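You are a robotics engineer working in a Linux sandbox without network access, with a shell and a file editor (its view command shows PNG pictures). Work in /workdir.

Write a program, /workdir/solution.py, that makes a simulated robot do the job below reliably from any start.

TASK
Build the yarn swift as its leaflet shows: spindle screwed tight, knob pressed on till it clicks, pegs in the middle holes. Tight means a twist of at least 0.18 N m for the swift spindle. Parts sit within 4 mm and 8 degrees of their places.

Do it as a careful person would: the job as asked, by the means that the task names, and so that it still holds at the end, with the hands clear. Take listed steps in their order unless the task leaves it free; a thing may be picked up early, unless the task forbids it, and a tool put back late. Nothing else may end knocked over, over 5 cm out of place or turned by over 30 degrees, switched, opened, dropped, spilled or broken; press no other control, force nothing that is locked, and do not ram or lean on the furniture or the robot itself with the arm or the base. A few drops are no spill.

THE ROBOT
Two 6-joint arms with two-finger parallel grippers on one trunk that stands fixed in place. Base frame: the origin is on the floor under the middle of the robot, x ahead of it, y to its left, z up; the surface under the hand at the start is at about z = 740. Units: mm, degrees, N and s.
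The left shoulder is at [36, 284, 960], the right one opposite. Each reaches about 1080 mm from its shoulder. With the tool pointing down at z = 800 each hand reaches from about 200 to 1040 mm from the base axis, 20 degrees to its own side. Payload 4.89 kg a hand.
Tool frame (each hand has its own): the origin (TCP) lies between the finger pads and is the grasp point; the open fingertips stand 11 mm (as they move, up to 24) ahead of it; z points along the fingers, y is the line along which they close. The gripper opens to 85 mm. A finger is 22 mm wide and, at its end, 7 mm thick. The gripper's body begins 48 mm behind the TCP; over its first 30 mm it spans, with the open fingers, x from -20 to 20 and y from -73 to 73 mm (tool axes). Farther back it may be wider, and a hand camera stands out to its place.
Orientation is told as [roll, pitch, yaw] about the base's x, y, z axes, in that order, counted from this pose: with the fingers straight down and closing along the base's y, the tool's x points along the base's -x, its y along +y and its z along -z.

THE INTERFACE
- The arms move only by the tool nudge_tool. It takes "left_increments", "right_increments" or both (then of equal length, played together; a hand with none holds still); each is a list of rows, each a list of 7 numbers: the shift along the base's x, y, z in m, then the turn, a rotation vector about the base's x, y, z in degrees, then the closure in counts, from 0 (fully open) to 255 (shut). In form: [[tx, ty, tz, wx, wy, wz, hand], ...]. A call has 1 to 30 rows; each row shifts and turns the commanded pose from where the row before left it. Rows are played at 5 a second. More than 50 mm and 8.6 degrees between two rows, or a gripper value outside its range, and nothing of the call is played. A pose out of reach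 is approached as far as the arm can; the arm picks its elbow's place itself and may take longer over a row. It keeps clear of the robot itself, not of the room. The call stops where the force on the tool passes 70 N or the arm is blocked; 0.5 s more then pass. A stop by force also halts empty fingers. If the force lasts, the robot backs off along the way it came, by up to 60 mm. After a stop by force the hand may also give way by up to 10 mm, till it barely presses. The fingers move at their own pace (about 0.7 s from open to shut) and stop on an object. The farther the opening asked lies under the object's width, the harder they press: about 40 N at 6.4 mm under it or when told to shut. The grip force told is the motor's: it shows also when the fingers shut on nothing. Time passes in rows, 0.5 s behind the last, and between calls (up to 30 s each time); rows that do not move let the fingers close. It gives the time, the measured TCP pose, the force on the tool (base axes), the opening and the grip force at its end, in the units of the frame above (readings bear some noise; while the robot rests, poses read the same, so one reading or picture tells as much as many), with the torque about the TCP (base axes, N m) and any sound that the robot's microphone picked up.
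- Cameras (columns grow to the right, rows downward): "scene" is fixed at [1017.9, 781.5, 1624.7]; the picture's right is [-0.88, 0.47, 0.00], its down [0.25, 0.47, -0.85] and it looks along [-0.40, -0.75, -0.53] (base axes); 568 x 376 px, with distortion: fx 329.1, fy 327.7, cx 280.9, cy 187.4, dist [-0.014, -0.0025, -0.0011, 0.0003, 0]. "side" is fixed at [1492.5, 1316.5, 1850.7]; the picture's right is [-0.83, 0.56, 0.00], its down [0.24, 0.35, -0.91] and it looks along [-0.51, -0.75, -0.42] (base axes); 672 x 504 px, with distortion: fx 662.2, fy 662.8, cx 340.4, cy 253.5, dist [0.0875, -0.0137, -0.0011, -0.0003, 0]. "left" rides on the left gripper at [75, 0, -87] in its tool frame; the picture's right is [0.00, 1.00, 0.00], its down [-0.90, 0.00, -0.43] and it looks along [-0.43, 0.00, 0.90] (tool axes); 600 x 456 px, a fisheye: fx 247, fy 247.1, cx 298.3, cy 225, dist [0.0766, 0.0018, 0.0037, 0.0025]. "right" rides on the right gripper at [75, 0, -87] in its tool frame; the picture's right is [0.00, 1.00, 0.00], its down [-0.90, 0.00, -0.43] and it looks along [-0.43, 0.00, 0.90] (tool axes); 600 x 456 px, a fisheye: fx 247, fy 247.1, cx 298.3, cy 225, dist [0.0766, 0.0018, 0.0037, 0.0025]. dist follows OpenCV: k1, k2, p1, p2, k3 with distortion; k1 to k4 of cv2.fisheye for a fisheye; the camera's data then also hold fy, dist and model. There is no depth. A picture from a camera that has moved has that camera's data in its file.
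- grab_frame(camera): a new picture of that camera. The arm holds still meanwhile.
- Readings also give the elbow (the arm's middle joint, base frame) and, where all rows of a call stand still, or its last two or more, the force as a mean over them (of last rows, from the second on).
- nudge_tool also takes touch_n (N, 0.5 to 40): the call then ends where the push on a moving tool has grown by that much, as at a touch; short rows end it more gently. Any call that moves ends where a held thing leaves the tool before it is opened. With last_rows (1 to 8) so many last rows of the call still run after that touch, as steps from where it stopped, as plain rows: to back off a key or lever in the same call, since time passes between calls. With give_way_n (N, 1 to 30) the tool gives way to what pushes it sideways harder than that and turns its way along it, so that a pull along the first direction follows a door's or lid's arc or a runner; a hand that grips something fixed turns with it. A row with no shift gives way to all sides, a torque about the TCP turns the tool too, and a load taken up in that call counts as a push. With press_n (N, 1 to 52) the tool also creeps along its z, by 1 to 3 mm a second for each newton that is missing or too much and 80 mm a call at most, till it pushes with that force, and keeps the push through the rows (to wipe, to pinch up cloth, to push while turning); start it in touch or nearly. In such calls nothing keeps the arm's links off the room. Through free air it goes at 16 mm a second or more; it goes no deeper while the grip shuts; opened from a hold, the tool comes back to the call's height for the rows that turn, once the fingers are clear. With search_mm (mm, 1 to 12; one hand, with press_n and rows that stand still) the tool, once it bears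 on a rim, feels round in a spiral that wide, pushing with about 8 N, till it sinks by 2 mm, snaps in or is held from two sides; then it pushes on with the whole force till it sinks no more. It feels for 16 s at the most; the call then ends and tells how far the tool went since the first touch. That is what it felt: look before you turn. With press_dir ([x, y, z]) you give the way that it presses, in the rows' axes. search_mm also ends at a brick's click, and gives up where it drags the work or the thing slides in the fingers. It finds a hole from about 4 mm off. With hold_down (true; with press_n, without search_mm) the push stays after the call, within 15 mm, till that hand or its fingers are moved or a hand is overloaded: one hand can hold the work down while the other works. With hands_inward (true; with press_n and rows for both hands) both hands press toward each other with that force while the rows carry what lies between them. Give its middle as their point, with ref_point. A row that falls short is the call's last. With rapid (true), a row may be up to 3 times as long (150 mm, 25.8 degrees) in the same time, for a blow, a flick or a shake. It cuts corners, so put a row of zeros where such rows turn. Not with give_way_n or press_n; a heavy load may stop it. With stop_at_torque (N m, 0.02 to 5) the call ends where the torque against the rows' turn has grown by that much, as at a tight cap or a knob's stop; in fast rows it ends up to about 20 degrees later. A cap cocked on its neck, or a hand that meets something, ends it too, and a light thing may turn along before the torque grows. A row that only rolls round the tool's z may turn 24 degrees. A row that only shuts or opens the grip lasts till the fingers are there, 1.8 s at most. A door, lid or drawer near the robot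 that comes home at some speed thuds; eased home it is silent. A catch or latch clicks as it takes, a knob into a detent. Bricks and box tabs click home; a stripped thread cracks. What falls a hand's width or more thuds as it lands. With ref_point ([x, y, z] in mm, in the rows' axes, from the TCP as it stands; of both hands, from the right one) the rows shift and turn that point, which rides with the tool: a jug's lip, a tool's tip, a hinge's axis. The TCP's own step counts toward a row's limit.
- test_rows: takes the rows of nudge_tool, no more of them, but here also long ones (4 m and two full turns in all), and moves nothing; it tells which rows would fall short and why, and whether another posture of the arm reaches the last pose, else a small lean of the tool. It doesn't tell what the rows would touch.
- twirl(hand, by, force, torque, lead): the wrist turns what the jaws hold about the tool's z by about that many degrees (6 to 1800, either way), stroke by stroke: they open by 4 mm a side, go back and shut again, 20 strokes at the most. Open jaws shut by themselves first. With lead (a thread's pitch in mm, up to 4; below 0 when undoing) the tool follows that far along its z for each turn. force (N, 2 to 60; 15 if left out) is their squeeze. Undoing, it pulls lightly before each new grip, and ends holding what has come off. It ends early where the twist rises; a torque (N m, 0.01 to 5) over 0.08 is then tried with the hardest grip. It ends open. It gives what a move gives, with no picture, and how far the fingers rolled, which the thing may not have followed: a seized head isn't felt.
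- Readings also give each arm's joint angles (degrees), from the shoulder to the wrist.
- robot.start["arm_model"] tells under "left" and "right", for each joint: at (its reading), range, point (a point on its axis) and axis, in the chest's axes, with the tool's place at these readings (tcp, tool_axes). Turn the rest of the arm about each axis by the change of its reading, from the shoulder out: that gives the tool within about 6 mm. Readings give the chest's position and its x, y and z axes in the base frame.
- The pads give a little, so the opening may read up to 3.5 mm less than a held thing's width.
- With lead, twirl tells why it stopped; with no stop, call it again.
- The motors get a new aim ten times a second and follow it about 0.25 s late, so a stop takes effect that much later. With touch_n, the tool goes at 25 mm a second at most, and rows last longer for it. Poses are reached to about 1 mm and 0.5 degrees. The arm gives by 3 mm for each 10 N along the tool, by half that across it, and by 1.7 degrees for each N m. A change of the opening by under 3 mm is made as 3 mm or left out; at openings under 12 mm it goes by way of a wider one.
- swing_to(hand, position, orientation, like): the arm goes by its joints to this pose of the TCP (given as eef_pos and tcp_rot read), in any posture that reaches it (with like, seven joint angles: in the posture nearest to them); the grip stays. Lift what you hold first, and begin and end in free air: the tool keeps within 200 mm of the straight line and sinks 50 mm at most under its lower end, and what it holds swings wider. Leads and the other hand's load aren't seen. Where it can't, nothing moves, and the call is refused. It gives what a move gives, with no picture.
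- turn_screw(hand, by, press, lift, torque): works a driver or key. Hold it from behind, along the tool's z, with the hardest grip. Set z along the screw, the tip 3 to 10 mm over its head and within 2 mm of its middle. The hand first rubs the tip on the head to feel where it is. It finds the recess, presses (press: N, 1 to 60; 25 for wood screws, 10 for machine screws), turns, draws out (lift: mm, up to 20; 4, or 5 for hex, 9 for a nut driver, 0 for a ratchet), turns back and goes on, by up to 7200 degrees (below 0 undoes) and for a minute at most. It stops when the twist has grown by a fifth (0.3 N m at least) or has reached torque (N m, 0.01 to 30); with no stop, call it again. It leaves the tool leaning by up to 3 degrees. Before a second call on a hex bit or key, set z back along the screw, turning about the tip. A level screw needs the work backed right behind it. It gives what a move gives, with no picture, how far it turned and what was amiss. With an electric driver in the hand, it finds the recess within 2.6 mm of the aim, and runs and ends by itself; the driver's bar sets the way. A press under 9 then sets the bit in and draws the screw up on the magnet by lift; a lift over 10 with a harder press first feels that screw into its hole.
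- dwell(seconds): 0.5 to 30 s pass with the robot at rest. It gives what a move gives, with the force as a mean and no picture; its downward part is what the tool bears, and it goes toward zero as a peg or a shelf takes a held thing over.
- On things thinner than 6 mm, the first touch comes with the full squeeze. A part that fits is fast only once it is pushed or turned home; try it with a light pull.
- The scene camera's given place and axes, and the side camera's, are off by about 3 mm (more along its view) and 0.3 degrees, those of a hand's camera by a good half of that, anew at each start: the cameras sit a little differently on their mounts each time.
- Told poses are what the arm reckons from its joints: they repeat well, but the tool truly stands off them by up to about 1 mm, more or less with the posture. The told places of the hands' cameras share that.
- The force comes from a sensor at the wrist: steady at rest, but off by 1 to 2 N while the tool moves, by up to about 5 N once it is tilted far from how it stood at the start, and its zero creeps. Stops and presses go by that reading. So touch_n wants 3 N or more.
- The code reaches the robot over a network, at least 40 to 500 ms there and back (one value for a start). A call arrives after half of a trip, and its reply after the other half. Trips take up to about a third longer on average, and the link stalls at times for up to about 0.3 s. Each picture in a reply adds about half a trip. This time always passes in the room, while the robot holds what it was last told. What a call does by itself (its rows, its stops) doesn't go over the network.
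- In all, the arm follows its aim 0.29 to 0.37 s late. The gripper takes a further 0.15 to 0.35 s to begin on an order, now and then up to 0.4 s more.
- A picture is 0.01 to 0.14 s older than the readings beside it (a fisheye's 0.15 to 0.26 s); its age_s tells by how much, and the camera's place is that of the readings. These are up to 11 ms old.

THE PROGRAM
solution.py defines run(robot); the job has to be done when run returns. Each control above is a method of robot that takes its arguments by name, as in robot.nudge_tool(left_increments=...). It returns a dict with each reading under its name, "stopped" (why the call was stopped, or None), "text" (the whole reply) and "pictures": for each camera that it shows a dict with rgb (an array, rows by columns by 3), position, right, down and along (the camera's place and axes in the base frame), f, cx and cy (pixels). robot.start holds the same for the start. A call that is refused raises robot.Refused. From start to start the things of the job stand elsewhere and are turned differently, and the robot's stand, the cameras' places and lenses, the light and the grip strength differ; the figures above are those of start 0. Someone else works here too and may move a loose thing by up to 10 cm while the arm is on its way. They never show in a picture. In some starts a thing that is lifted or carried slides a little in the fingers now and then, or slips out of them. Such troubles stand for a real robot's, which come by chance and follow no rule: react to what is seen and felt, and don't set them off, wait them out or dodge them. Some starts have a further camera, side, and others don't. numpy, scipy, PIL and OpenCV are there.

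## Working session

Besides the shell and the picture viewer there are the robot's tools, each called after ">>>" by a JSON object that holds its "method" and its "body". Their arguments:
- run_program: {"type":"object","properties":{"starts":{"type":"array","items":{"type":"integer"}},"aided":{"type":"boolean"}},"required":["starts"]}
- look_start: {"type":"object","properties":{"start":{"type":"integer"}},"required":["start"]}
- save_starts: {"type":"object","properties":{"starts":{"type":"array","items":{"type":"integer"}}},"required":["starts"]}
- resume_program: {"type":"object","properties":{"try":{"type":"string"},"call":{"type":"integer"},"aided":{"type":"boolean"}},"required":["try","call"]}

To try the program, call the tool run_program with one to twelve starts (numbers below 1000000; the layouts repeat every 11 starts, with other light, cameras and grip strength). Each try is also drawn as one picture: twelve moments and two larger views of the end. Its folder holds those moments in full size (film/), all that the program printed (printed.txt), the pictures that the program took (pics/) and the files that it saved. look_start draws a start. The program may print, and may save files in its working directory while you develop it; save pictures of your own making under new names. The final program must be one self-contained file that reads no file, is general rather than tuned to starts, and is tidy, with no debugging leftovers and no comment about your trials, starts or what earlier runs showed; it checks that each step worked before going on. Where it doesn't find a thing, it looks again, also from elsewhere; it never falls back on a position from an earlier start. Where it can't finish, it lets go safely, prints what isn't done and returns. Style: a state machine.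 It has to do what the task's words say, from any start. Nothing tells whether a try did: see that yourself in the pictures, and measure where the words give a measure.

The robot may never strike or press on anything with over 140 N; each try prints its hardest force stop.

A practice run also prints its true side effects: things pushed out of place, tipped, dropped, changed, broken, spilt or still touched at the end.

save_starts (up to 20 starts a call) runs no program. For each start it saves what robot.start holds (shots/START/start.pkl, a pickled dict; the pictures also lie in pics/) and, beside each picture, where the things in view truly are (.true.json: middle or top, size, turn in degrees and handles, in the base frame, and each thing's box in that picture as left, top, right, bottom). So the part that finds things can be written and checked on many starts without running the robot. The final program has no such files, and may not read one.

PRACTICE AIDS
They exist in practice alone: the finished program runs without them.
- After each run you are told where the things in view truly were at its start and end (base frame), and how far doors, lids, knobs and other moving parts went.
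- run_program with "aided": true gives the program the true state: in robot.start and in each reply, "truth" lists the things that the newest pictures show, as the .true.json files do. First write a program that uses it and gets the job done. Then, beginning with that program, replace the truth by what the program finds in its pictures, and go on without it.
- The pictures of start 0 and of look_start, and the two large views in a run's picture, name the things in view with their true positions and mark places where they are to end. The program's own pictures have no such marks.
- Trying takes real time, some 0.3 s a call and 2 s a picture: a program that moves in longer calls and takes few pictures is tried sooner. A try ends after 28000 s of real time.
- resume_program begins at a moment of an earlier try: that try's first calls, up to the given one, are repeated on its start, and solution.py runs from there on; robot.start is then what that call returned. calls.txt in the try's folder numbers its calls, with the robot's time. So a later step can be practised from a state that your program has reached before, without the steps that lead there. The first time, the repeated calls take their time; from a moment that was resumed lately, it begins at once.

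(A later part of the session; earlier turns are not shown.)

```bash
cd /workdir && ls && ls runs dev && cat dev/v0.py
```

```text
dev
pics
runs
shots
solution.py
start0
dev:
base.py
cam.py
col.py
dims.py
dims2.py
e1.py
e2.py
e3.py
e4.py
e5.py
lay.py
m0.py
mont.py
v0.py

runs:
002_start0
003_start0
004_start0
005_start0
006_start4
007_start4
008_start4
009_start4
010_start4
011_start4
013_start4
014_start4
015_start4
016_start4
017_start0
017_start1
017_start10
017_start12
017_start2
017_start3
017_start31
017_start4
017_start5
017_start6
017_start7
017_start8
import math
import cv2
import numpy as np
from scipy.spatial.transform import Rotation

TABLE = 740.0
UP = np.array([0.0, 0.0, 1.0])

def vec(*a): return np.array(a, float)
def unit(v): return v / np.maximum(np.linalg.norm(v, axis=-1, keepdims=True), 1e-9)
def turn(v): return Rotation.from_rotvec(np.radians(v)).as_matrix()
def turn_of(R): return np.degrees(Rotation.from_matrix(R).as_rotvec())
def about_z(a): return turn([0, 0, a])

class Pose:
    def __init__(self, p=(0, 0, 0), R=np.eye(3)):
        self.p, self.R = np.array(p, float), np.array(R, float)
    def __matmul__(self, o): return Pose(self.p + self.R @ o.p, self.R @ o.R)
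    def inv(self): return Pose(-self.R.T @ self.p, self.R.T)
    def out(self, x): return np.asarray(x, float) @ self.R.T + self.p
    def into(self, x): return (np.asarray(x, float) - self.p) @ self.R
    @property
    def yaw(self): return math.degrees(math.atan2(self.R[1, 0], self.R[0, 0]))

def ring(x, y, z, r, n):
    a = (np.arange(n) + 0.5) * 2 * np.pi / n
    c, s = np.cos(a), np.sin(a)
    return np.c_[x + r * c, y + r * s, np.full(n, z)], np.c_[-s, c, np.zeros(n)]

def line(a, b, step=3.0, trim=1.5):
    a, b = vec(*a), vec(*b)
    L = np.linalg.norm(b - a)
    n = max(1, int((L - 2 * trim) / step))
    t = (trim + (np.arange(n) + 0.5) * (L - 2 * trim) / n) / L
    return a + t[:, None] * (b - a), np.tile((b - a) / L, (n, 1))

def join(pairs): return tuple(np.concatenate(c) for c in zip(*pairs))

def box_hides(lo, hi, X, eye):
    d = eye - X
    d = np.where(np.abs(d) < 1e-9, 1e-9, d)
    a, b = (lo - X) / d, (hi - X) / d
    return np.maximum(np.minimum(a, b).max(1), 0) < np.minimum(np.maximum(a, b).min(1), 1)

class Bar:
    def __init__(self, length, width, height, notch, holes):
        l, w, h, n = length / 2, width / 2, height / 2, notch / 2
        self.half = vec(l, w, h)
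        self.boxes = [(vec(-l, -w, -h), vec(-n, w, h)), (vec(n, -w, -h), vec(l, w, h)), (vec(-l, -w, -h), vec(l, w, 0))]
        side = [(-l, -h), (l, -h), (l, h), (n, h), (n, 0), (-n, 0), (-n, h), (-l, h)]
        parts = []
        for (x0, z0), (x1, z1) in zip(side, side[1:] + side[:1]):
            parts += [line((x0, y, z0), (x1, y, z1), 4) for y in (-w, w)] + [line((x0, -w, z0), (x0, w, z0), 2)]
        for x, r in holes:
            parts += [ring(x, 0, z, r, 16) for z in (-h, h if x else 0)]
        self.X, self.T = join(parts)
    def edges(self, eye): return self.X, self.T
    def hides(self, X, eye, grow):
        return np.any([box_hides(lo - grow, hi + grow, X, eye) for lo, hi in self.boxes], 0)

class Turned:
    def __init__(self, profile, bores=()):
        self.profile = np.array(profile, float)
        self.bores = bores
        d = unit(np.diff(self.profile, axis=0))
        self.normals = np.c_[d[:, 1], -d[:, 0]]
    def edges(self, eye):
        parts = [ring(0, 0, z, r, 24) for r, z in self.bores]
        rho, az = math.hypot(eye[0], eye[1]), math.atan2(eye[1], eye[0])
        for i in range(1, len(self.profile) - 1):
            r, z = self.profile[i]
            n0, n1 = self.normals[i - 1], self.normals[i]
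            if n0[0] * n1[1] - n0[1] * n1[0] <= 0: continue
            X, T = ring(0, 0, z, r, max(16, int(3.2 * r)))
            radial = X[:, :2] @ eye[:2] / r - r
            f0, f1 = n0[0] * radial + n0[1] * (eye[2] - z), n1[0] * radial + n1[1] * (eye[2] - z)
            keep = (f0 * f1 < 0) | ((f0 > 0) & (n0 @ n1 < 0.3))
            parts.append((X[keep], T[keep]))
        for (r0, z0), (r1, z1), n in zip(self.profile, self.profile[1:], self.normals):
            if n[0] < 0.1 or math.hypot(r1 - r0, z1 - z0) < 3.5: continue
            c = (r0 - n[1] / n[0] * (eye[2] - z0)) / max(rho, 1e-6)
            if abs(c) < 1:
                for a in (az - math.acos(c), az + math.acos(c)):
                    parts.append(line((r0 * math.cos(a), r0 * math.sin(a), z0), (r1 * math.cos(a), r1 * math.sin(a), z1), 2, 0.7))
        return join(parts)
    def hides(self, X, eye, grow):
        d = eye - X
        dz = np.where(np.abs(d[:, 2]) < 1e-9, 1e-9, d[:, 2])
        nearest = -(X[:, :2] * d[:, :2]).sum(1) / np.maximum((d[:, :2] ** 2).sum(1), 1e-9)
        hidden = np.zeros(len(X), bool)
        for (r0, z0), (r1, z1) in zip(self.profile, self.profile[1:]):
            r = (min(r0, r1) if grow < 0 else max(r0, r1)) + grow
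            lo, hi = z0 - grow, z1 + grow
            if z1 <= z0 or hi <= lo or r <= 0: continue
            a, b = (lo - X[:, 2]) / dz, (hi - X[:, 2]) / dz
            t0, t1 = np.maximum(np.minimum(a, b), 0), np.minimum(np.maximum(a, b), 1)
            t = np.clip(nearest, t0, t1)
            hidden |= (t0 < t1) & (((X[:, :2] + t[:, None] * d[:, :2]) ** 2).sum(1) < r * r)
        return hidden

SHAPES = {
 'foot': Bar(240, 32, 20, 33, [(0, 4.2)]),
 'arm': Bar(280, 28, 16, 29, [(x, 5.2) for x in (-122, -92, -62, 0, 62, 92, 122)]),
 'washer': Turned([(0, -4), (16, -4), (16, 4), (0, 4)], [(5.3, -4), (5.3, 4)]),
 'knob': Turned([(0, -10), (13, -10), (13, 4), (11.5, 7), (8, 9), (0, 10)]),
 'roller': Turned([(0, -22.5), (15, -22.5), (15, -18.5), (11.3, -16), (11.3, 16), (15, 18.5), (15, 22.5), (0, 22.5)], [(6.75, -22.5), (6.75, 22.5)]),
 'peg': Turned([(0, -15), (5, -15), (5, 0), (9, 0), (9, 3), (6, 3), (6, 57), (4.5, 60), (0, 60)]),
 'spindle': Turned([(0, -24), (2.5, -24), (4, -22), (4, -8), (15, -8), (15, 8), (5, 8), (5, 34), (4, 34), (4, 43), (0, 43)]),
}

class View:
    def __init__(self, pic):
        self.pic = pic
        R = np.array([pic['right'], pic['down'], pic['along']], float).T
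        self.told = Pose(pic['position'], Rotation.from_matrix(R).as_matrix())
        self.cam = self.told
        self.f, self.c, self.k = vec(pic['f'], pic['fy']), vec(pic['cx'], pic['cy']), np.array(pic['dist'], float)
        rgb = cv2.GaussianBlur(np.asarray(pic['rgb'], np.float32), (0, 0), 0.6)
        self.rgb = rgb
        self.opp = rgb @ np.array([[.3, 1.3, 0], [.5, -1.3, -.9], [.2, 0, .9]], np.float32)
        self.blocked = None
    def project(self, X):
        d = self.cam.into(X)
        r = np.maximum(np.hypot(d[..., 0], d[..., 1]), 1e-9)
        th = np.arctan2(r, d[..., 2])
        t2 = th * th
        k = self.k
        s = th * (1 + t2 * (k[0] + t2 * (k[1] + t2 * (k[2] + t2 * k[3])))) / r
        return self.c + self.f * d[..., :2] * s[..., None]
    def inside(self, uv):
        h, w = self.rgb.shape[:2]
        return (uv[..., 0] > 3) & (uv[..., 0] < w - 4) & (uv[..., 1] > 3) & (uv[..., 1] < h - 4) & (np.linalg.norm((uv - self.c) / self.f, axis=-1) < 1.18)

def sample(img, uv):
    return cv2.remap(img, uv[..., 0].astype(np.float32), uv[..., 1].astype(np.float32), cv2.INTER_LINEAR, borderMode=cv2.BORDER_REPLICATE)

def outline(view, shape, pose, others=()):
    eye = pose.into(view.cam.p)
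    X, T = shape.edges(eye)
    keep = ~shape.hides(X, eye, -0.15)
    X, T = pose.out(X[keep]), T[keep] @ pose.R.T
    uv = view.project(X)
    keep = view.inside(uv)
    for s, p in others:
        keep &= ~s.hides(p.into(X), p.into(view.cam.p), 1.0)
    X, T, uv = X[keep], T[keep], uv[keep]
    if view.blocked is not None and len(X):
        keep = view.blocked[uv[:, 1].astype(int), uv[:, 0].astype(int)] == 0
        X, T, uv = X[keep], T[keep], uv[keep]
    return X, T, uv

def find_edges(view, X, T, uv, reach):
    t = unit(view.project(X + 0.1 * T) - uv)
    n = np.c_[-t[:, 1], t[:, 0]]
    s = np.arange(-math.ceil(reach) - 1.5, math.ceil(reach) + 1.6, 0.5)
    grid = uv[:, None] + s[None, :, None] * n[:, None]
    prof = sum(sample(view.opp, grid + k * t[:, None]) for k in (-1, 0, 1)) / 3
    g = np.linalg.norm(prof[:, 2:] - prof[:, :-2], axis=2)
    level = (prof[:, 2:, 0] + prof[:, :-2, 0]) / 2 + 25
    rel = (g / level)[:, 1:-1]
    a, b, c = g[:, :-2], g[:, 1:-1], g[:, 2:]
    at = s[2:-2] + 0.25 * (a - c) / np.minimum(a - 2 * b + c, -1e-6)
    merit = np.where((b >= a) & (b > c), np.minimum(rel, 0.3) * np.exp(-0.5 * (np.clip(at, -50, 50) / (0.6 * reach + 0.3)) ** 2), 0)
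    best = merit.argmax(1)
    i = np.arange(len(X))
    found = merit[i, best] > 0
    return n, np.where(found, at[i, best], 0), np.where(found, np.clip((rel[i, best] - 0.025) / 0.1, 0, 1), 0)

def fit(items, views, reaches=(7, 5, 3, 2, 1.5, 1.5), mount=None, wobble=0.0, others=()):
    """items: (shape, pose, sigma6)"""
    poses = [p for _, p, _ in items]
    N = len(items)
    sig = np.concatenate([np.array(s, float) for _, _, s in items] + [mount if mount is not None else [1e-6] * 11] + [[max(wobble, 1e-4)] * 3] * len(views))
    x = np.zeros(len(sig))
    base = [v.cam for v in views]
    lens = [(v.f.copy(), v.c.copy(), v.k.copy()) for v in views]
    for reach in reaches:
        rows, res, wts, own = [], [], [], []
        for j, v in enumerate(views):
            for i, (shape, _, _) in enumerate(items):
                X, T, uv = outline(v, shape, poses[i], list(others) + [(items[k][0], poses[k]) for k in range(N) if k != i])
                if not len(X): continue
                n, d, w = find_edges(v, X, T, uv, reach)
                G = np.stack([((v.project(X + 0.05 * e) - uv) * n).sum(1) / 0.05 for e in np.eye(3)], 1)
                J = np.zeros((len(X), len(x)))
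                J[:, 6 * i:6 * i + 3] = G
                J[:, 6 * i + 3:6 * i + 6] = np.radians(np.cross(X - poses[i].p, G))
                J[:, 6 * N:6 * N + 3] = -G @ v.cam.R
                J[:, 6 * N + 3:6 * N + 6] = -np.radians(np.cross(X - v.cam.p, G)) @ v.cam.R
                J[:, 6 * N + 11 + 3 * j:6 * N + 14 + 3 * j] = -G
                q = (uv - v.c) / v.f
                radial = ((uv - v.c) * n).sum(1)
                r2 = (q * q).sum(1)
                J[:, 6 * N + 6:6 * N + 11] = np.c_[radial / 100, n, radial * r2 / 100, (uv[:, 1] - v.c[1]) * n[:, 1] / 100]
                rows.append(J); res.append(d); wts.append(w); own.append(np.full(len(X), i))
        J, d, w, own = np.concatenate(rows), np.concatenate(res), np.concatenate(wts), np.concatenate(own)
        dx = np.zeros(len(x))
        for scale in (reach / 2, reach / 3, reach / 4):
            W = w / (1 + ((d - J @ dx) / scale) ** 2) / (4 * scale * scale)
            H = (J * W[:, None]).T @ J + np.diag(sig ** -2.0)
            dx = np.linalg.solve(H, J.T @ (W * d) - x / sig ** 2)
        x += dx
        poses = [Pose(p.p + dx[6 * i:6 * i + 3], turn(dx[6 * i + 3:6 * i + 6]) @ p.R) for i, p in enumerate(poses)]
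        for j, v in enumerate(views):
            c = base[j] @ Pose(x[6 * N:6 * N + 3], turn(x[6 * N + 3:6 * N + 6]))
            v.cam = Pose(c.p + x[6 * N + 11 + 3 * j:6 * N + 14 + 3 * j], c.R)
            e = x[6 * N + 6:6 * N + 11]
            v.f = lens[j][0] * (1 + e[0] / 100) * vec(1, 1 + e[4] / 100); v.c = lens[j][1] + e[1:3]; v.k = lens[j][2] + vec(e[3] / 100, 0, 0, 0)
    r = d - J @ dx
    good = (np.abs(r) < 0.8) & (w > 0.2)
    return poses, [good[own == i].mean() if (own == i).any() else 0 for i in range(N)], x[6 * N:], np.sqrt(np.diag(np.linalg.inv(H))), np.sqrt(np.mean(r[good] ** 2))

def draw(view, items, scale=3, others=()):
    im = cv2.resize(np.clip(np.asarray(view.pic['rgb'])[:, :, ::-1] * 1.3, 0, 255).astype(np.uint8), None, fx=scale, fy=scale, interpolation=cv2.INTER_CUBIC)
    for s, p in items:
        X, T, uv = outline(view, s, p, others)
        for u in uv: cv2.circle(im, tuple(int(round(a)) for a in ((u + .5) * scale - .5) * 16), 12, (0, 255, 255), -1, cv2.LINE_AA, 4)
    return im
```

```bash
cd /workdir && cat dev/m0.py && cat dev/e4.py && cat dev/e5.py && cat dev/lay.py dev/mont.py
```

```text
import pickle
DOWN = np.diag([-1.0, 1.0, -1.0])
def tool_R(yaw, lean=(0, 0)):
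    return turn([-lean[1], lean[0], 0]).T @ about_z(yaw) @ DOWN
def split_R(R):
    z = R[:, 2]
    h = math.hypot(z[0], z[1])
    lean = z[:2] / max(h, 1e-9) * math.degrees(math.atan2(h, -z[2]))
    Y = turn([-lean[1], lean[0], 0]) @ R @ DOWN
    return math.degrees(math.atan2(Y[1, 0], Y[0, 0])), lean
def wrap(a, period=360.0): return (a + period / 2) % period - period / 2
def tip_reach(gap): return float(np.interp(gap, [0, 10, 18.5, 28.3, 38.4, 52.5, 68.5, 85.3], [24.3, 24.6, 24.5, 23.9, 23, 21, 17, 11.1]))
def counts(gap): return float(np.clip(255 * (1 - gap / 85.3), 0, 255))

def joints(side, pose):
    m = vec(1, side, 1)
    p, x, z = pose.p * m, pose.R[:, 0] * m, pose.R[:, 2] * m
    w = p - 242 * z - vec(60, 420, 960)
    q1 = math.atan2(-w[1], w[0]) - math.asin(min(1, 134 / math.hypot(w[0], w[1])))
    e, n = vec(math.cos(q1), -math.sin(q1), 0), vec(math.sin(q1), math.cos(q1), 0)
    u = unit(np.cross(z, n))
    r, h = (w - 100 * u) @ e, (w - 100 * u)[2]
    d = math.hypot(r, h)
    q3 = math.acos(np.clip((d * d - 425 ** 2 - 392 ** 2) / (2 * 425 * 392), -1, 1))
    q2 = math.atan2(r, h) - math.atan2(392 * math.sin(q3), 425 + 392 * math.cos(q3))
    q4 = q2 + q3 + math.pi / 2 - math.atan2(u @ e, u[2])
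    q6 = math.atan2(np.cross(u, x) @ z, -u @ x)
    return np.degrees([q1, q2, q3, q4, math.acos(-z @ n), q6]), 817 - d

class Arm:
    def __init__(self, rig, name):
        self.rig, self.name, self.side = rig, name, 1 if name == 'left' else -1
        self.aim, self.closure = self.pose, (0 if self.gap > 84 else 255 if self.read('gripper_force') > 5 else counts(self.gap))
        self.mount, self.zoom = Pose(), 1.0
    def read(self, key): return self.rig.last[f'{self.name}_{key}']
    @property
    def pose(self): return Pose(self.read('eef_pos'), Rotation.from_euler('xyz', self.read('tcp_rot'), degrees=True).as_matrix() @ DOWN)
    @property
    def gap(self): return self.read('finger_gap')
    @property
    def force(self): return vec(*self.read('force'))
    def way(self, a, b, step=45.0, spin=8.0):
        (ya, la), (yb, lb) = split_R(a.R), split_R(b.R)
        qa, qb = joints(self.side, a)[0], joints(self.side, b)[0]
        need = self.side * ((qb[5] - qb[0]) - (qa[5] - qa[0]))
        dy = need + wrap(yb - ya - need)
        n = max(1, math.ceil(np.linalg.norm(b.p - a.p) / step), math.ceil((abs(dy) + np.linalg.norm(lb - la)) / spin))
        return [Pose(a.p + (b.p - a.p) * t, tool_R(ya + dy * t, la + (lb - la) * t)) for t in np.arange(1, n + 1) / n]
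    def play(self, poses, **opt):
        for i in range(0, len(poses), 30):
            rows = []
            for q in poses[i:i + 30]:
                rows.append([float(v) for v in (*((q.p - self.aim.p) / 1000), *turn_of(q.R @ self.aim.R.T), self.closure)])
                self.aim = q
            o = self.rig.call('nudge_tool', **{self.name + '_increments': rows}, **opt)
            if o['stopped'] or 'press_n' in opt or np.linalg.norm(self.pose.p - self.aim.p) > 5:
                self.aim = self.pose
            if o['stopped']: break
        return o
    def go(self, *goals, step=45.0, rest=0, **opt):
        poses, a = [], self.aim
        for b in goals:
            poses += self.way(a, b, step); a = b
        return self.play(poses + [a] * rest, **opt)
    def settle(self, goal, tol=0.55):
        self.go(goal)
        for _ in range(3):
            e, w = goal.p - self.pose.p, turn_of(goal.R @ self.pose.R.T)
            if np.abs(e).max() < tol and np.abs(w).max() < .35: break
            e = np.sign(e) * np.maximum(np.abs(e) - .2, 0); w = np.sign(w) * np.maximum(np.abs(w) - .15, 0)
            self.aim = Pose(goal.p - e, turn(-w) @ goal.R)
            self.go(goal)
    def shift(self, d, **opt): return self.go(Pose(self.aim.p + d, self.aim.R), **opt)
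    def grip(self, gap):
        self.closure = counts(gap)
        return self.play([self.aim] * 2)
    def look(self, name=None):
        self.play([self.aim])
        pic = self.rig.robot.grab_frame(camera=self.name)['pictures'][self.name]
        v = View(pic); v.cam = v.told @ self.mount; v.f = v.f * self.zoom; v.tool = self.pose
        dark=(v.rgb.max(2)<55)&(v.rgb.max(2)-v.rgb.min(2)<14); dark[:235]=0
        v.blocked=cv2.dilate(cv2.morphologyEx(dark.astype(np.uint8),cv2.MORPH_OPEN,np.ones((7,7))),np.ones((9,9)))
        if name:
            pickle.dump((pic, {k: x for k, x in self.rig.last.items() if k != 'pictures'}), open(name + '.pkl', 'wb'))
        return v
    def say(self, tag):
        o = self.rig.last
        extra = [l for l in o['text'].split('\n') if not l.startswith(('left_', 'right_', 'chest', 't:', 'left joints', 'right joints'))]
        print(tag, o['t'], self.read('eef_pos'), self.read('tcp_rot'), 'F', self.read('force'), 'M', self.read('moment'), 'gap', self.gap, self.read('gripper_force'), '|', ' / '.join(extra)[:400])

class Rig:
    def __init__(self, robot):
        self.robot, self.last = robot, robot.start
        self.left, self.right = Arm(self, 'left'), Arm(self, 'right')
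    def call(self, name, **k):
        self.last = getattr(self.robot, name)(**k)
        return self.last
FLAT=[5,5,.3,.01,.01,3]; FL=turn([180,0,0])
np.set_printoptions(precision=2,suppress=True,linewidth=200)
def show(name,v,items): cv2.imwrite(name+'.jpg',draw(v,[(SHAPES[k],p) for k,p in items],2))
def refine(h,name,*items,sig=FLAT,reaches=(7,5,3,2,1.5,1.5)):
    v=h.look(name)
    poses,q,_,_,rms=fit([(SHAPES[i[0]],i[1],i[2] if len(i)>2 else sig) for i in items],[v],reaches)
    for i,p,qq in zip(items,poses,q): print('  ',name,i[0],p.p,round(p.yaw,2),'moved',p.p-i[1].p,turn_of(p.R@i[1].R.T),'q',round(qq,2))
    show(name,v,[(i[0],p) for i,p in zip(items,poses)])
    return poses if len(poses)>1 else poses[0]
def T(x,y,z,yaw,lean=(0,0)): return Pose([x,y,z],tool_R(yaw,lean))
def up(p,d): return Pose(p.p+d*UP,p.R)
def tr(r,*names):
    print('    truth',' | '.join(f"{t['name']} {t['centre']} {t['yaw']} {t['tilt']} {t['foot_top_z']}" for t in r.last.get('truth',[]) if any(n in t['name'] for n in names)))
def truth_of(r,name,near):
    c=[t for t in r.last['truth'] if name in t['name']]
    return min(c,key=lambda t:np.linalg.norm(vec(*t['centre'][:2])-near[:2]))
def pick(r,h,kind,p,grasp,open_,tag,hover=40,sig=FLAT):
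    g=grasp(p); h.closure=counts(open_)
    h.go(Pose([*h.aim.p[:2],900],h.aim.R),Pose([*g.p[:2],900],g.R),up(g,hover))
    p=refine(h,tag+'0',(kind,p,sig)); g=grasp(p)
    h.settle(up(g,hover-10)); h.go(g); h.settle(g); h.grip(0); h.say('gripped')
    p=refine(h,tag+'1',(kind,p,sig)); return h.pose.inv()@p
def insert(r,h,kind,rel,target,items,above,tag,press=10,tries=3):
    goal=lambda:target(items)@rel.inv()
    h.go(Pose([*h.aim.p[:2],goal().p[2]+above+25],h.aim.R),up(goal(),above+25)); h.settle(up(goal(),above+8))
    ps=refine(h,tag+'2',(kind,h.pose@rel,[2,2,.2,.3,.3,.5]),*items); rel=h.pose.inv()@ps[0]; items=[(i[0],p,*i[2:]) for i,p in zip(items,ps[1:])]
    h.settle(up(goal(),above)); print('err',h.pose.p-goal().p,turn_of(h.pose.R@goal().R.T))
    h.shift(UP*-(above+3),step=4,touch_n=5); h.say('down'); print('err',h.pose.p-goal().p)
    for k in range(tries):
        if h.pose.p[2]-goal().p[2]<1.5: break
        h.play([h.aim]*2,press_n=press,search_mm=3); h.say('search'); print('err',h.pose.p-goal().p)
    return items


def run(robot):
    r=Rig(robot); h=r.left; h.mount=Pose([1.92,-.1,-1.63],turn([.01,.3,-.08])) 
    h.closure=255; h.go(T(672.8,18.6,900,30)); h.settle(T(672.8,18.6,855,30)); h.look('k4')
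    h.shift(UP*-12,step=2,touch_n=5); h.say('touch')
    for p in (20,26,32,38,44,50):
        o=h.play([h.aim]*4,press_n=p); h.say(f'press{p}'); tr(r,'knob')
        if 'click' in o['text']: print(o['text']); break
    h.shift(UP*6); h.shift(UP*-10,step=2,touch_n=5); h.say('touch')
    h.shift(UP*40); h.look('k5'); h.play([h.aim]); tr(r,'knob','arm')
    base=[('arm',Pose([672.8,18.6,792],about_z(-16)@FL),[3,3,.1,.3,.3,3]),('arm',Pose([672.8,18.6,792],about_z(-106)),[3,3,.1,.3,.3,3]),('peg',Pose([697,105,800]),[3,3,.1,.3,.3,.01])]
    rel=pick(r,h,'roller',Pose([531,144,762.5]),lambda p:T(*p.p[:2],790,110),48,'o')
    base=insert(r,h,'roller',rel,lambda it:Pose([*it[2][1].p[:2],825.5]),base,62,'o')
    h.grip(45); h.shift(UP*60); h.look('o3'); h.play([h.aim]); tr(r,'arm','peg','roller')
def run(robot):
    r=Rig(robot); h=r.left
    for a in (r.right,r.left): a.shift(UP*(1120-a.aim.p[2]))
    r.right.go(T(450,-620,1200,0))
    for k,(x,y,lean) in enumerate([(440,130,0),(440,-130,0),(680,-100,0),(860,-70,25),(900,130,20),(700,130,0)]):
        d=unit(vec(x-60,y-420))
        g=T(x,y,1060,0,(lean,0)); h.go(g); h.look(f'v{k}'); print(k,joints(1,g)[1],h.pose.p-g.p)
import json,glob,sys,cv2,numpy as np,math
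def truth(n):
    seen=[]
    for f in glob.glob(f'/workdir/shots/{n}/pics/*.true.json'):
        for t in json.load(open(f))['things']:
            if not any(s['name']==t['name'] and s['centre']==t['centre'] for s in seen): seen.append(t)
    return seen
if __name__=='__main__':
    ims=[]
    for n in [0,1,2,3,4,5,6,7,8,31,10,42]:
        im=np.full((500,480,3),255,np.uint8)
        P=lambda x,y:(int((400-y)*.5),int((1200-x)*.5))
        for x in range(300,1200,100): cv2.line(im,P(x,400),P(x,-560),(225,225,225)); cv2.putText(im,str(x),P(x,400),0,.35,(0,0,0))
        for y in range(-500,400,100): cv2.line(im,P(200,y),P(1200,y),(225,225,225) if y else (150,150,150))
        for s in (1,-1): cv2.circle(im,P(60,420*s),int(926*.5),(0,180,0) if s>0 else (0,150,255))
        for t in truth(n):
            x,y,_=t['centre']; a=math.radians(t['yaw']); l,w,_=t['size']; u=np.array([math.cos(a),math.sin(a)]); v=np.array([-u[1],u[0]])
            col={'lower':(0,0,120),'upper':(60,60,60),'washer':(170,170,170),'arm':(60,170,220),'roller':(220,80,0),'spindle':(0,200,200),'knob':(0,0,255),'leaflet':(200,0,200),'block':(40,100,180),'peg':(0,60,100)}
            c=[v_ for k,v_ in col.items() if k in t['name']][0]
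            if 'spindle' in t['name']: l,w=30,67
            pts=np.array([P(*(np.array([x,y])+i*u*l/2+j*v*w/2)) for i,j in ((1,1),(1,-1),(-1,-1),(-1,1))])
            cv2.polylines(im,[pts],True,c,2)
        cv2.putText(im,str(n),(420,30),0,.8,(0,0,0),2); ims.append(im)
    cv2.imwrite('/tmp/m.png',np.vstack([np.hstack(ims[i:i+4]) for i in (0,4,8)]))
import sys, cv2, numpy as np
def mont(files, cols, w=None, out='/tmp/m.png', labels=None):
    ims=[cv2.imread(f) if isinstance(f,str) else f for f in files]
    if w: ims=[cv2.resize(i,(w,int(i.shape[0]*w/i.shape[1])),interpolation=cv2.INTER_AREA if w<i.shape[1] else cv2.INTER_CUBIC) for i in ims]
    H=max(i.shape[0] for i in ims); W=max(i.shape[1] for i in ims)
    rows=(len(ims)+cols-1)//cols
    M=np.zeros((rows*H,cols*W,3),np.uint8)
    for k,i in enumerate(ims):
        r,c=divmod(k,cols); M[r*H:r*H+i.shape[0],c*W:c*W+i.shape[1]]=i
        l=labels[k] if labels else (files[k][-28:] if isinstance(files[k],str) else str(k))
        cv2.putText(M,l,(c*W+3,r*H+14),cv2.FONT_HERSHEY_SIMPLEX,0.45,(0,255,255),1)
    cv2.imwrite(out,M)
if __name__=='__main__':
    mont(sys.argv[3:],int(sys.argv[1]),int(sys.argv[2]) or None)
```

View /workdir/start0/pics/000_scene.png

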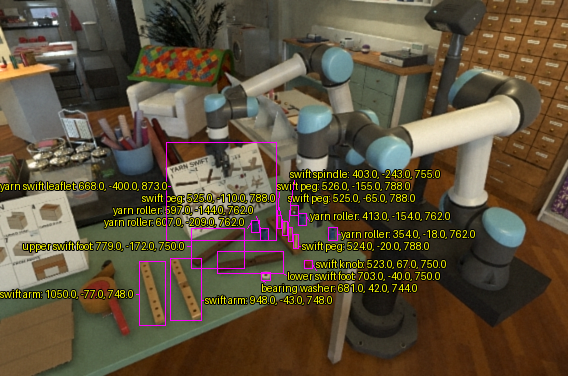

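```bash
cd /workdir && python3 dev/lay.py && cp /tmp/m.png /tmp/lay.png && ls runs/017_start0 runs/017_start0/pics shots shots/0 shots/0/pics && cat dev/col.py | head -60 && cat runs/017_start0/printed.txt | head -50
```

```text
runs/017_start0:
calls.txt
film
film.png
pics
printed.txt
solution.py
v0.pkl
v1.pkl
v2.pkl
v3.pkl
v4.pkl
v5.pkl

runs/017_start0/pics:
000_left.json
000_left.png
000_right.json
000_right.png
000_scene.json
000_scene.png
000_side.json
000_side.png
007_left.json
007_left.png
011_left.json
011_left.png
014_left.json
014_left.png
018_left.json
018_left.png
021_left.json
021_left.png
025_left.json
025_left.png

shots:
0
1
10
11
12
14
15
16
17
18
19
2
24
3
31
4
42
5
53
6
64
7
8

shots/0:
pics
start.pkl

shots/0/pics:
000_left.json
000_left.png
000_left.true.json
000_right.json
000_right.png
000_right.true.json
000_scene.json
000_scene.png
000_scene.true.json
000_side.json
000_side.png
000_side.true.json
exec(open('/workdir/dev/v0.py').read()); exec(open('/workdir/dev/m0.py').read())
import sys,glob; sys.path.insert(0,'/workdir/dev'); import lay
rng=np.random.default_rng(0)
S={}
def add(k,f): S.setdefault(k,[]).append(f)
for n in [0,1,2,3,4,5,6,7,8,10,31,12]:
    tr_=lay.truth(n)
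    pics=[pickle.load(open(f'runs/017_start{n}/v{k}.pkl','rb'))[0] for k in range(6)]
    st=pickle.load(open(f'shots/{n}/start.pkl','rb'))
    for pic in pics+[st['pictures']['right']]:
        v=View(pic); L=np.log(v.rgb+8); g=(L[...,1]-L[...,0]>.05)&(L[...,1]-L[...,2]>.1)
        if g.sum()<2000: continue
        ref=np.median(L[g],0); D=L-ref; F=np.dstack([D[...,0]-D[...,1],D[...,2]-D[...,1],D[...,1]])
        add('ref',np.array([[ref[0]-ref[1],ref[2]-ref[1],ref[1]]]))
        add('green',F[cv2.erode(g.astype(np.uint8),np.ones((5,5)))>0][::60])
        add('finger',F[400:440,200:400].reshape(-1,3)[::60])
        for t in tr_:
            p=Pose(t['centre'],about_z(t['yaw'])); nm=t['name']; U=rng.uniform(-1,1,(60,3))
            k=[a for a in ('foot','washer','arm','roller','spindle','knob','block','peg','leaflet') if a in nm][0]
            X={'foot':U*[110,11,7],'arm':U*[130,9,5],'roller':U*[6,6,18],'knob':U*[6,6,6],'block':U*[16,105,9],'peg':U*[2,2,18]+[0,0,12],'washer':np.c_[11*np.cos(U[:,0]*3.14),11*np.sin(U[:,0]*3.14),U[:,1]*2+2],'spindle':U*[8,5,8]+[0,9.5,0],'leaflet':U*[150,20,60]}[k]
            for kk,X in [(k,X)]+([('pin',U*[1.5,12,1.5]+[0,-16,0])] if k=='spindle' else []):
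                uv=v.project(p.out(X)); ok=v.inside(uv)&(uv[:,1]<240)
                if ok.sum(): add(kk,sample(F,uv[ok][None])[0])
S={k:np.concatenate(a) for k,a in S.items()}
print('ref',np.percentile(S.pop('ref'),[0,50,100],0))

im=np.full((800,1800,3),255,np.uint8)
P=lambda a,b,o,s:(int(o+300+a*300),int(400-b*s))
for t in np.arange(-1,2.1,.25):
    for o in (0,900): cv2.line(im,P(t,-9,o,300),P(t,9,o,300),(220,220,220)); cv2.putText(im,f'{t:.2f}',(P(t,0,o,1)[0],790),0,.4,(0,0,0))
    cv2.line(im,P(-1,t-.5,0,300),P(2,t-.5,0,300),(220,220,220)); cv2.putText(im,f'{t-.5:.2f}',P(-1,t-.5,0,300),0,.4,(0,0,0))
    cv2.line(im,P(-1,2*t-2,900,180),P(2,2*t-2,900,180),(220,220,220)); cv2.putText(im,f'{2*t-2:.2f}',P(-1,2*t-2,900,180),0,.4,(0,0,0))
C=dict(green=(0,160,0),finger=(0,0,0),foot=(0,0,110),washer=(150,150,150),arm=(0,170,255),peg=(120,200,120),roller=(255,0,0),spindle=(0,220,220),pin=(200,200,0),knob=(0,0,255),leaflet=(255,0,255),block=(40,90,170))
for i,(k,a) in enumerate(S.items()):
    print(k,len(a),*np.percentile(a,[5,25,50,75,95],0).T)
    cv2.putText(im,k,(780,20+20*i),0,.6,C[k],2)
    for f in a[rng.permutation(len(a))[:700]]: cv2.circle(im,P(f[0],f[1],0,300),1,C[k],-1); cv2.circle(im,P(f[0],f[2],900,180),1,C[k],-1)
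cv2.imwrite('/tmp/m.png',im)
0 321.28047007568813 [-0.2  0.6 -0.2]
1 165.1408380670223 [-0.1  0.5 -0.2]
2 39.69504855083869 [-0.5  0.2  0. ]
3 16.414363653492842 [-0.4  0.  -0.5]
4 52.74108328245154 [-0.5  0.5  0.2]
5 135.26720494661902 [ 0.   0.5 -0.1]
```

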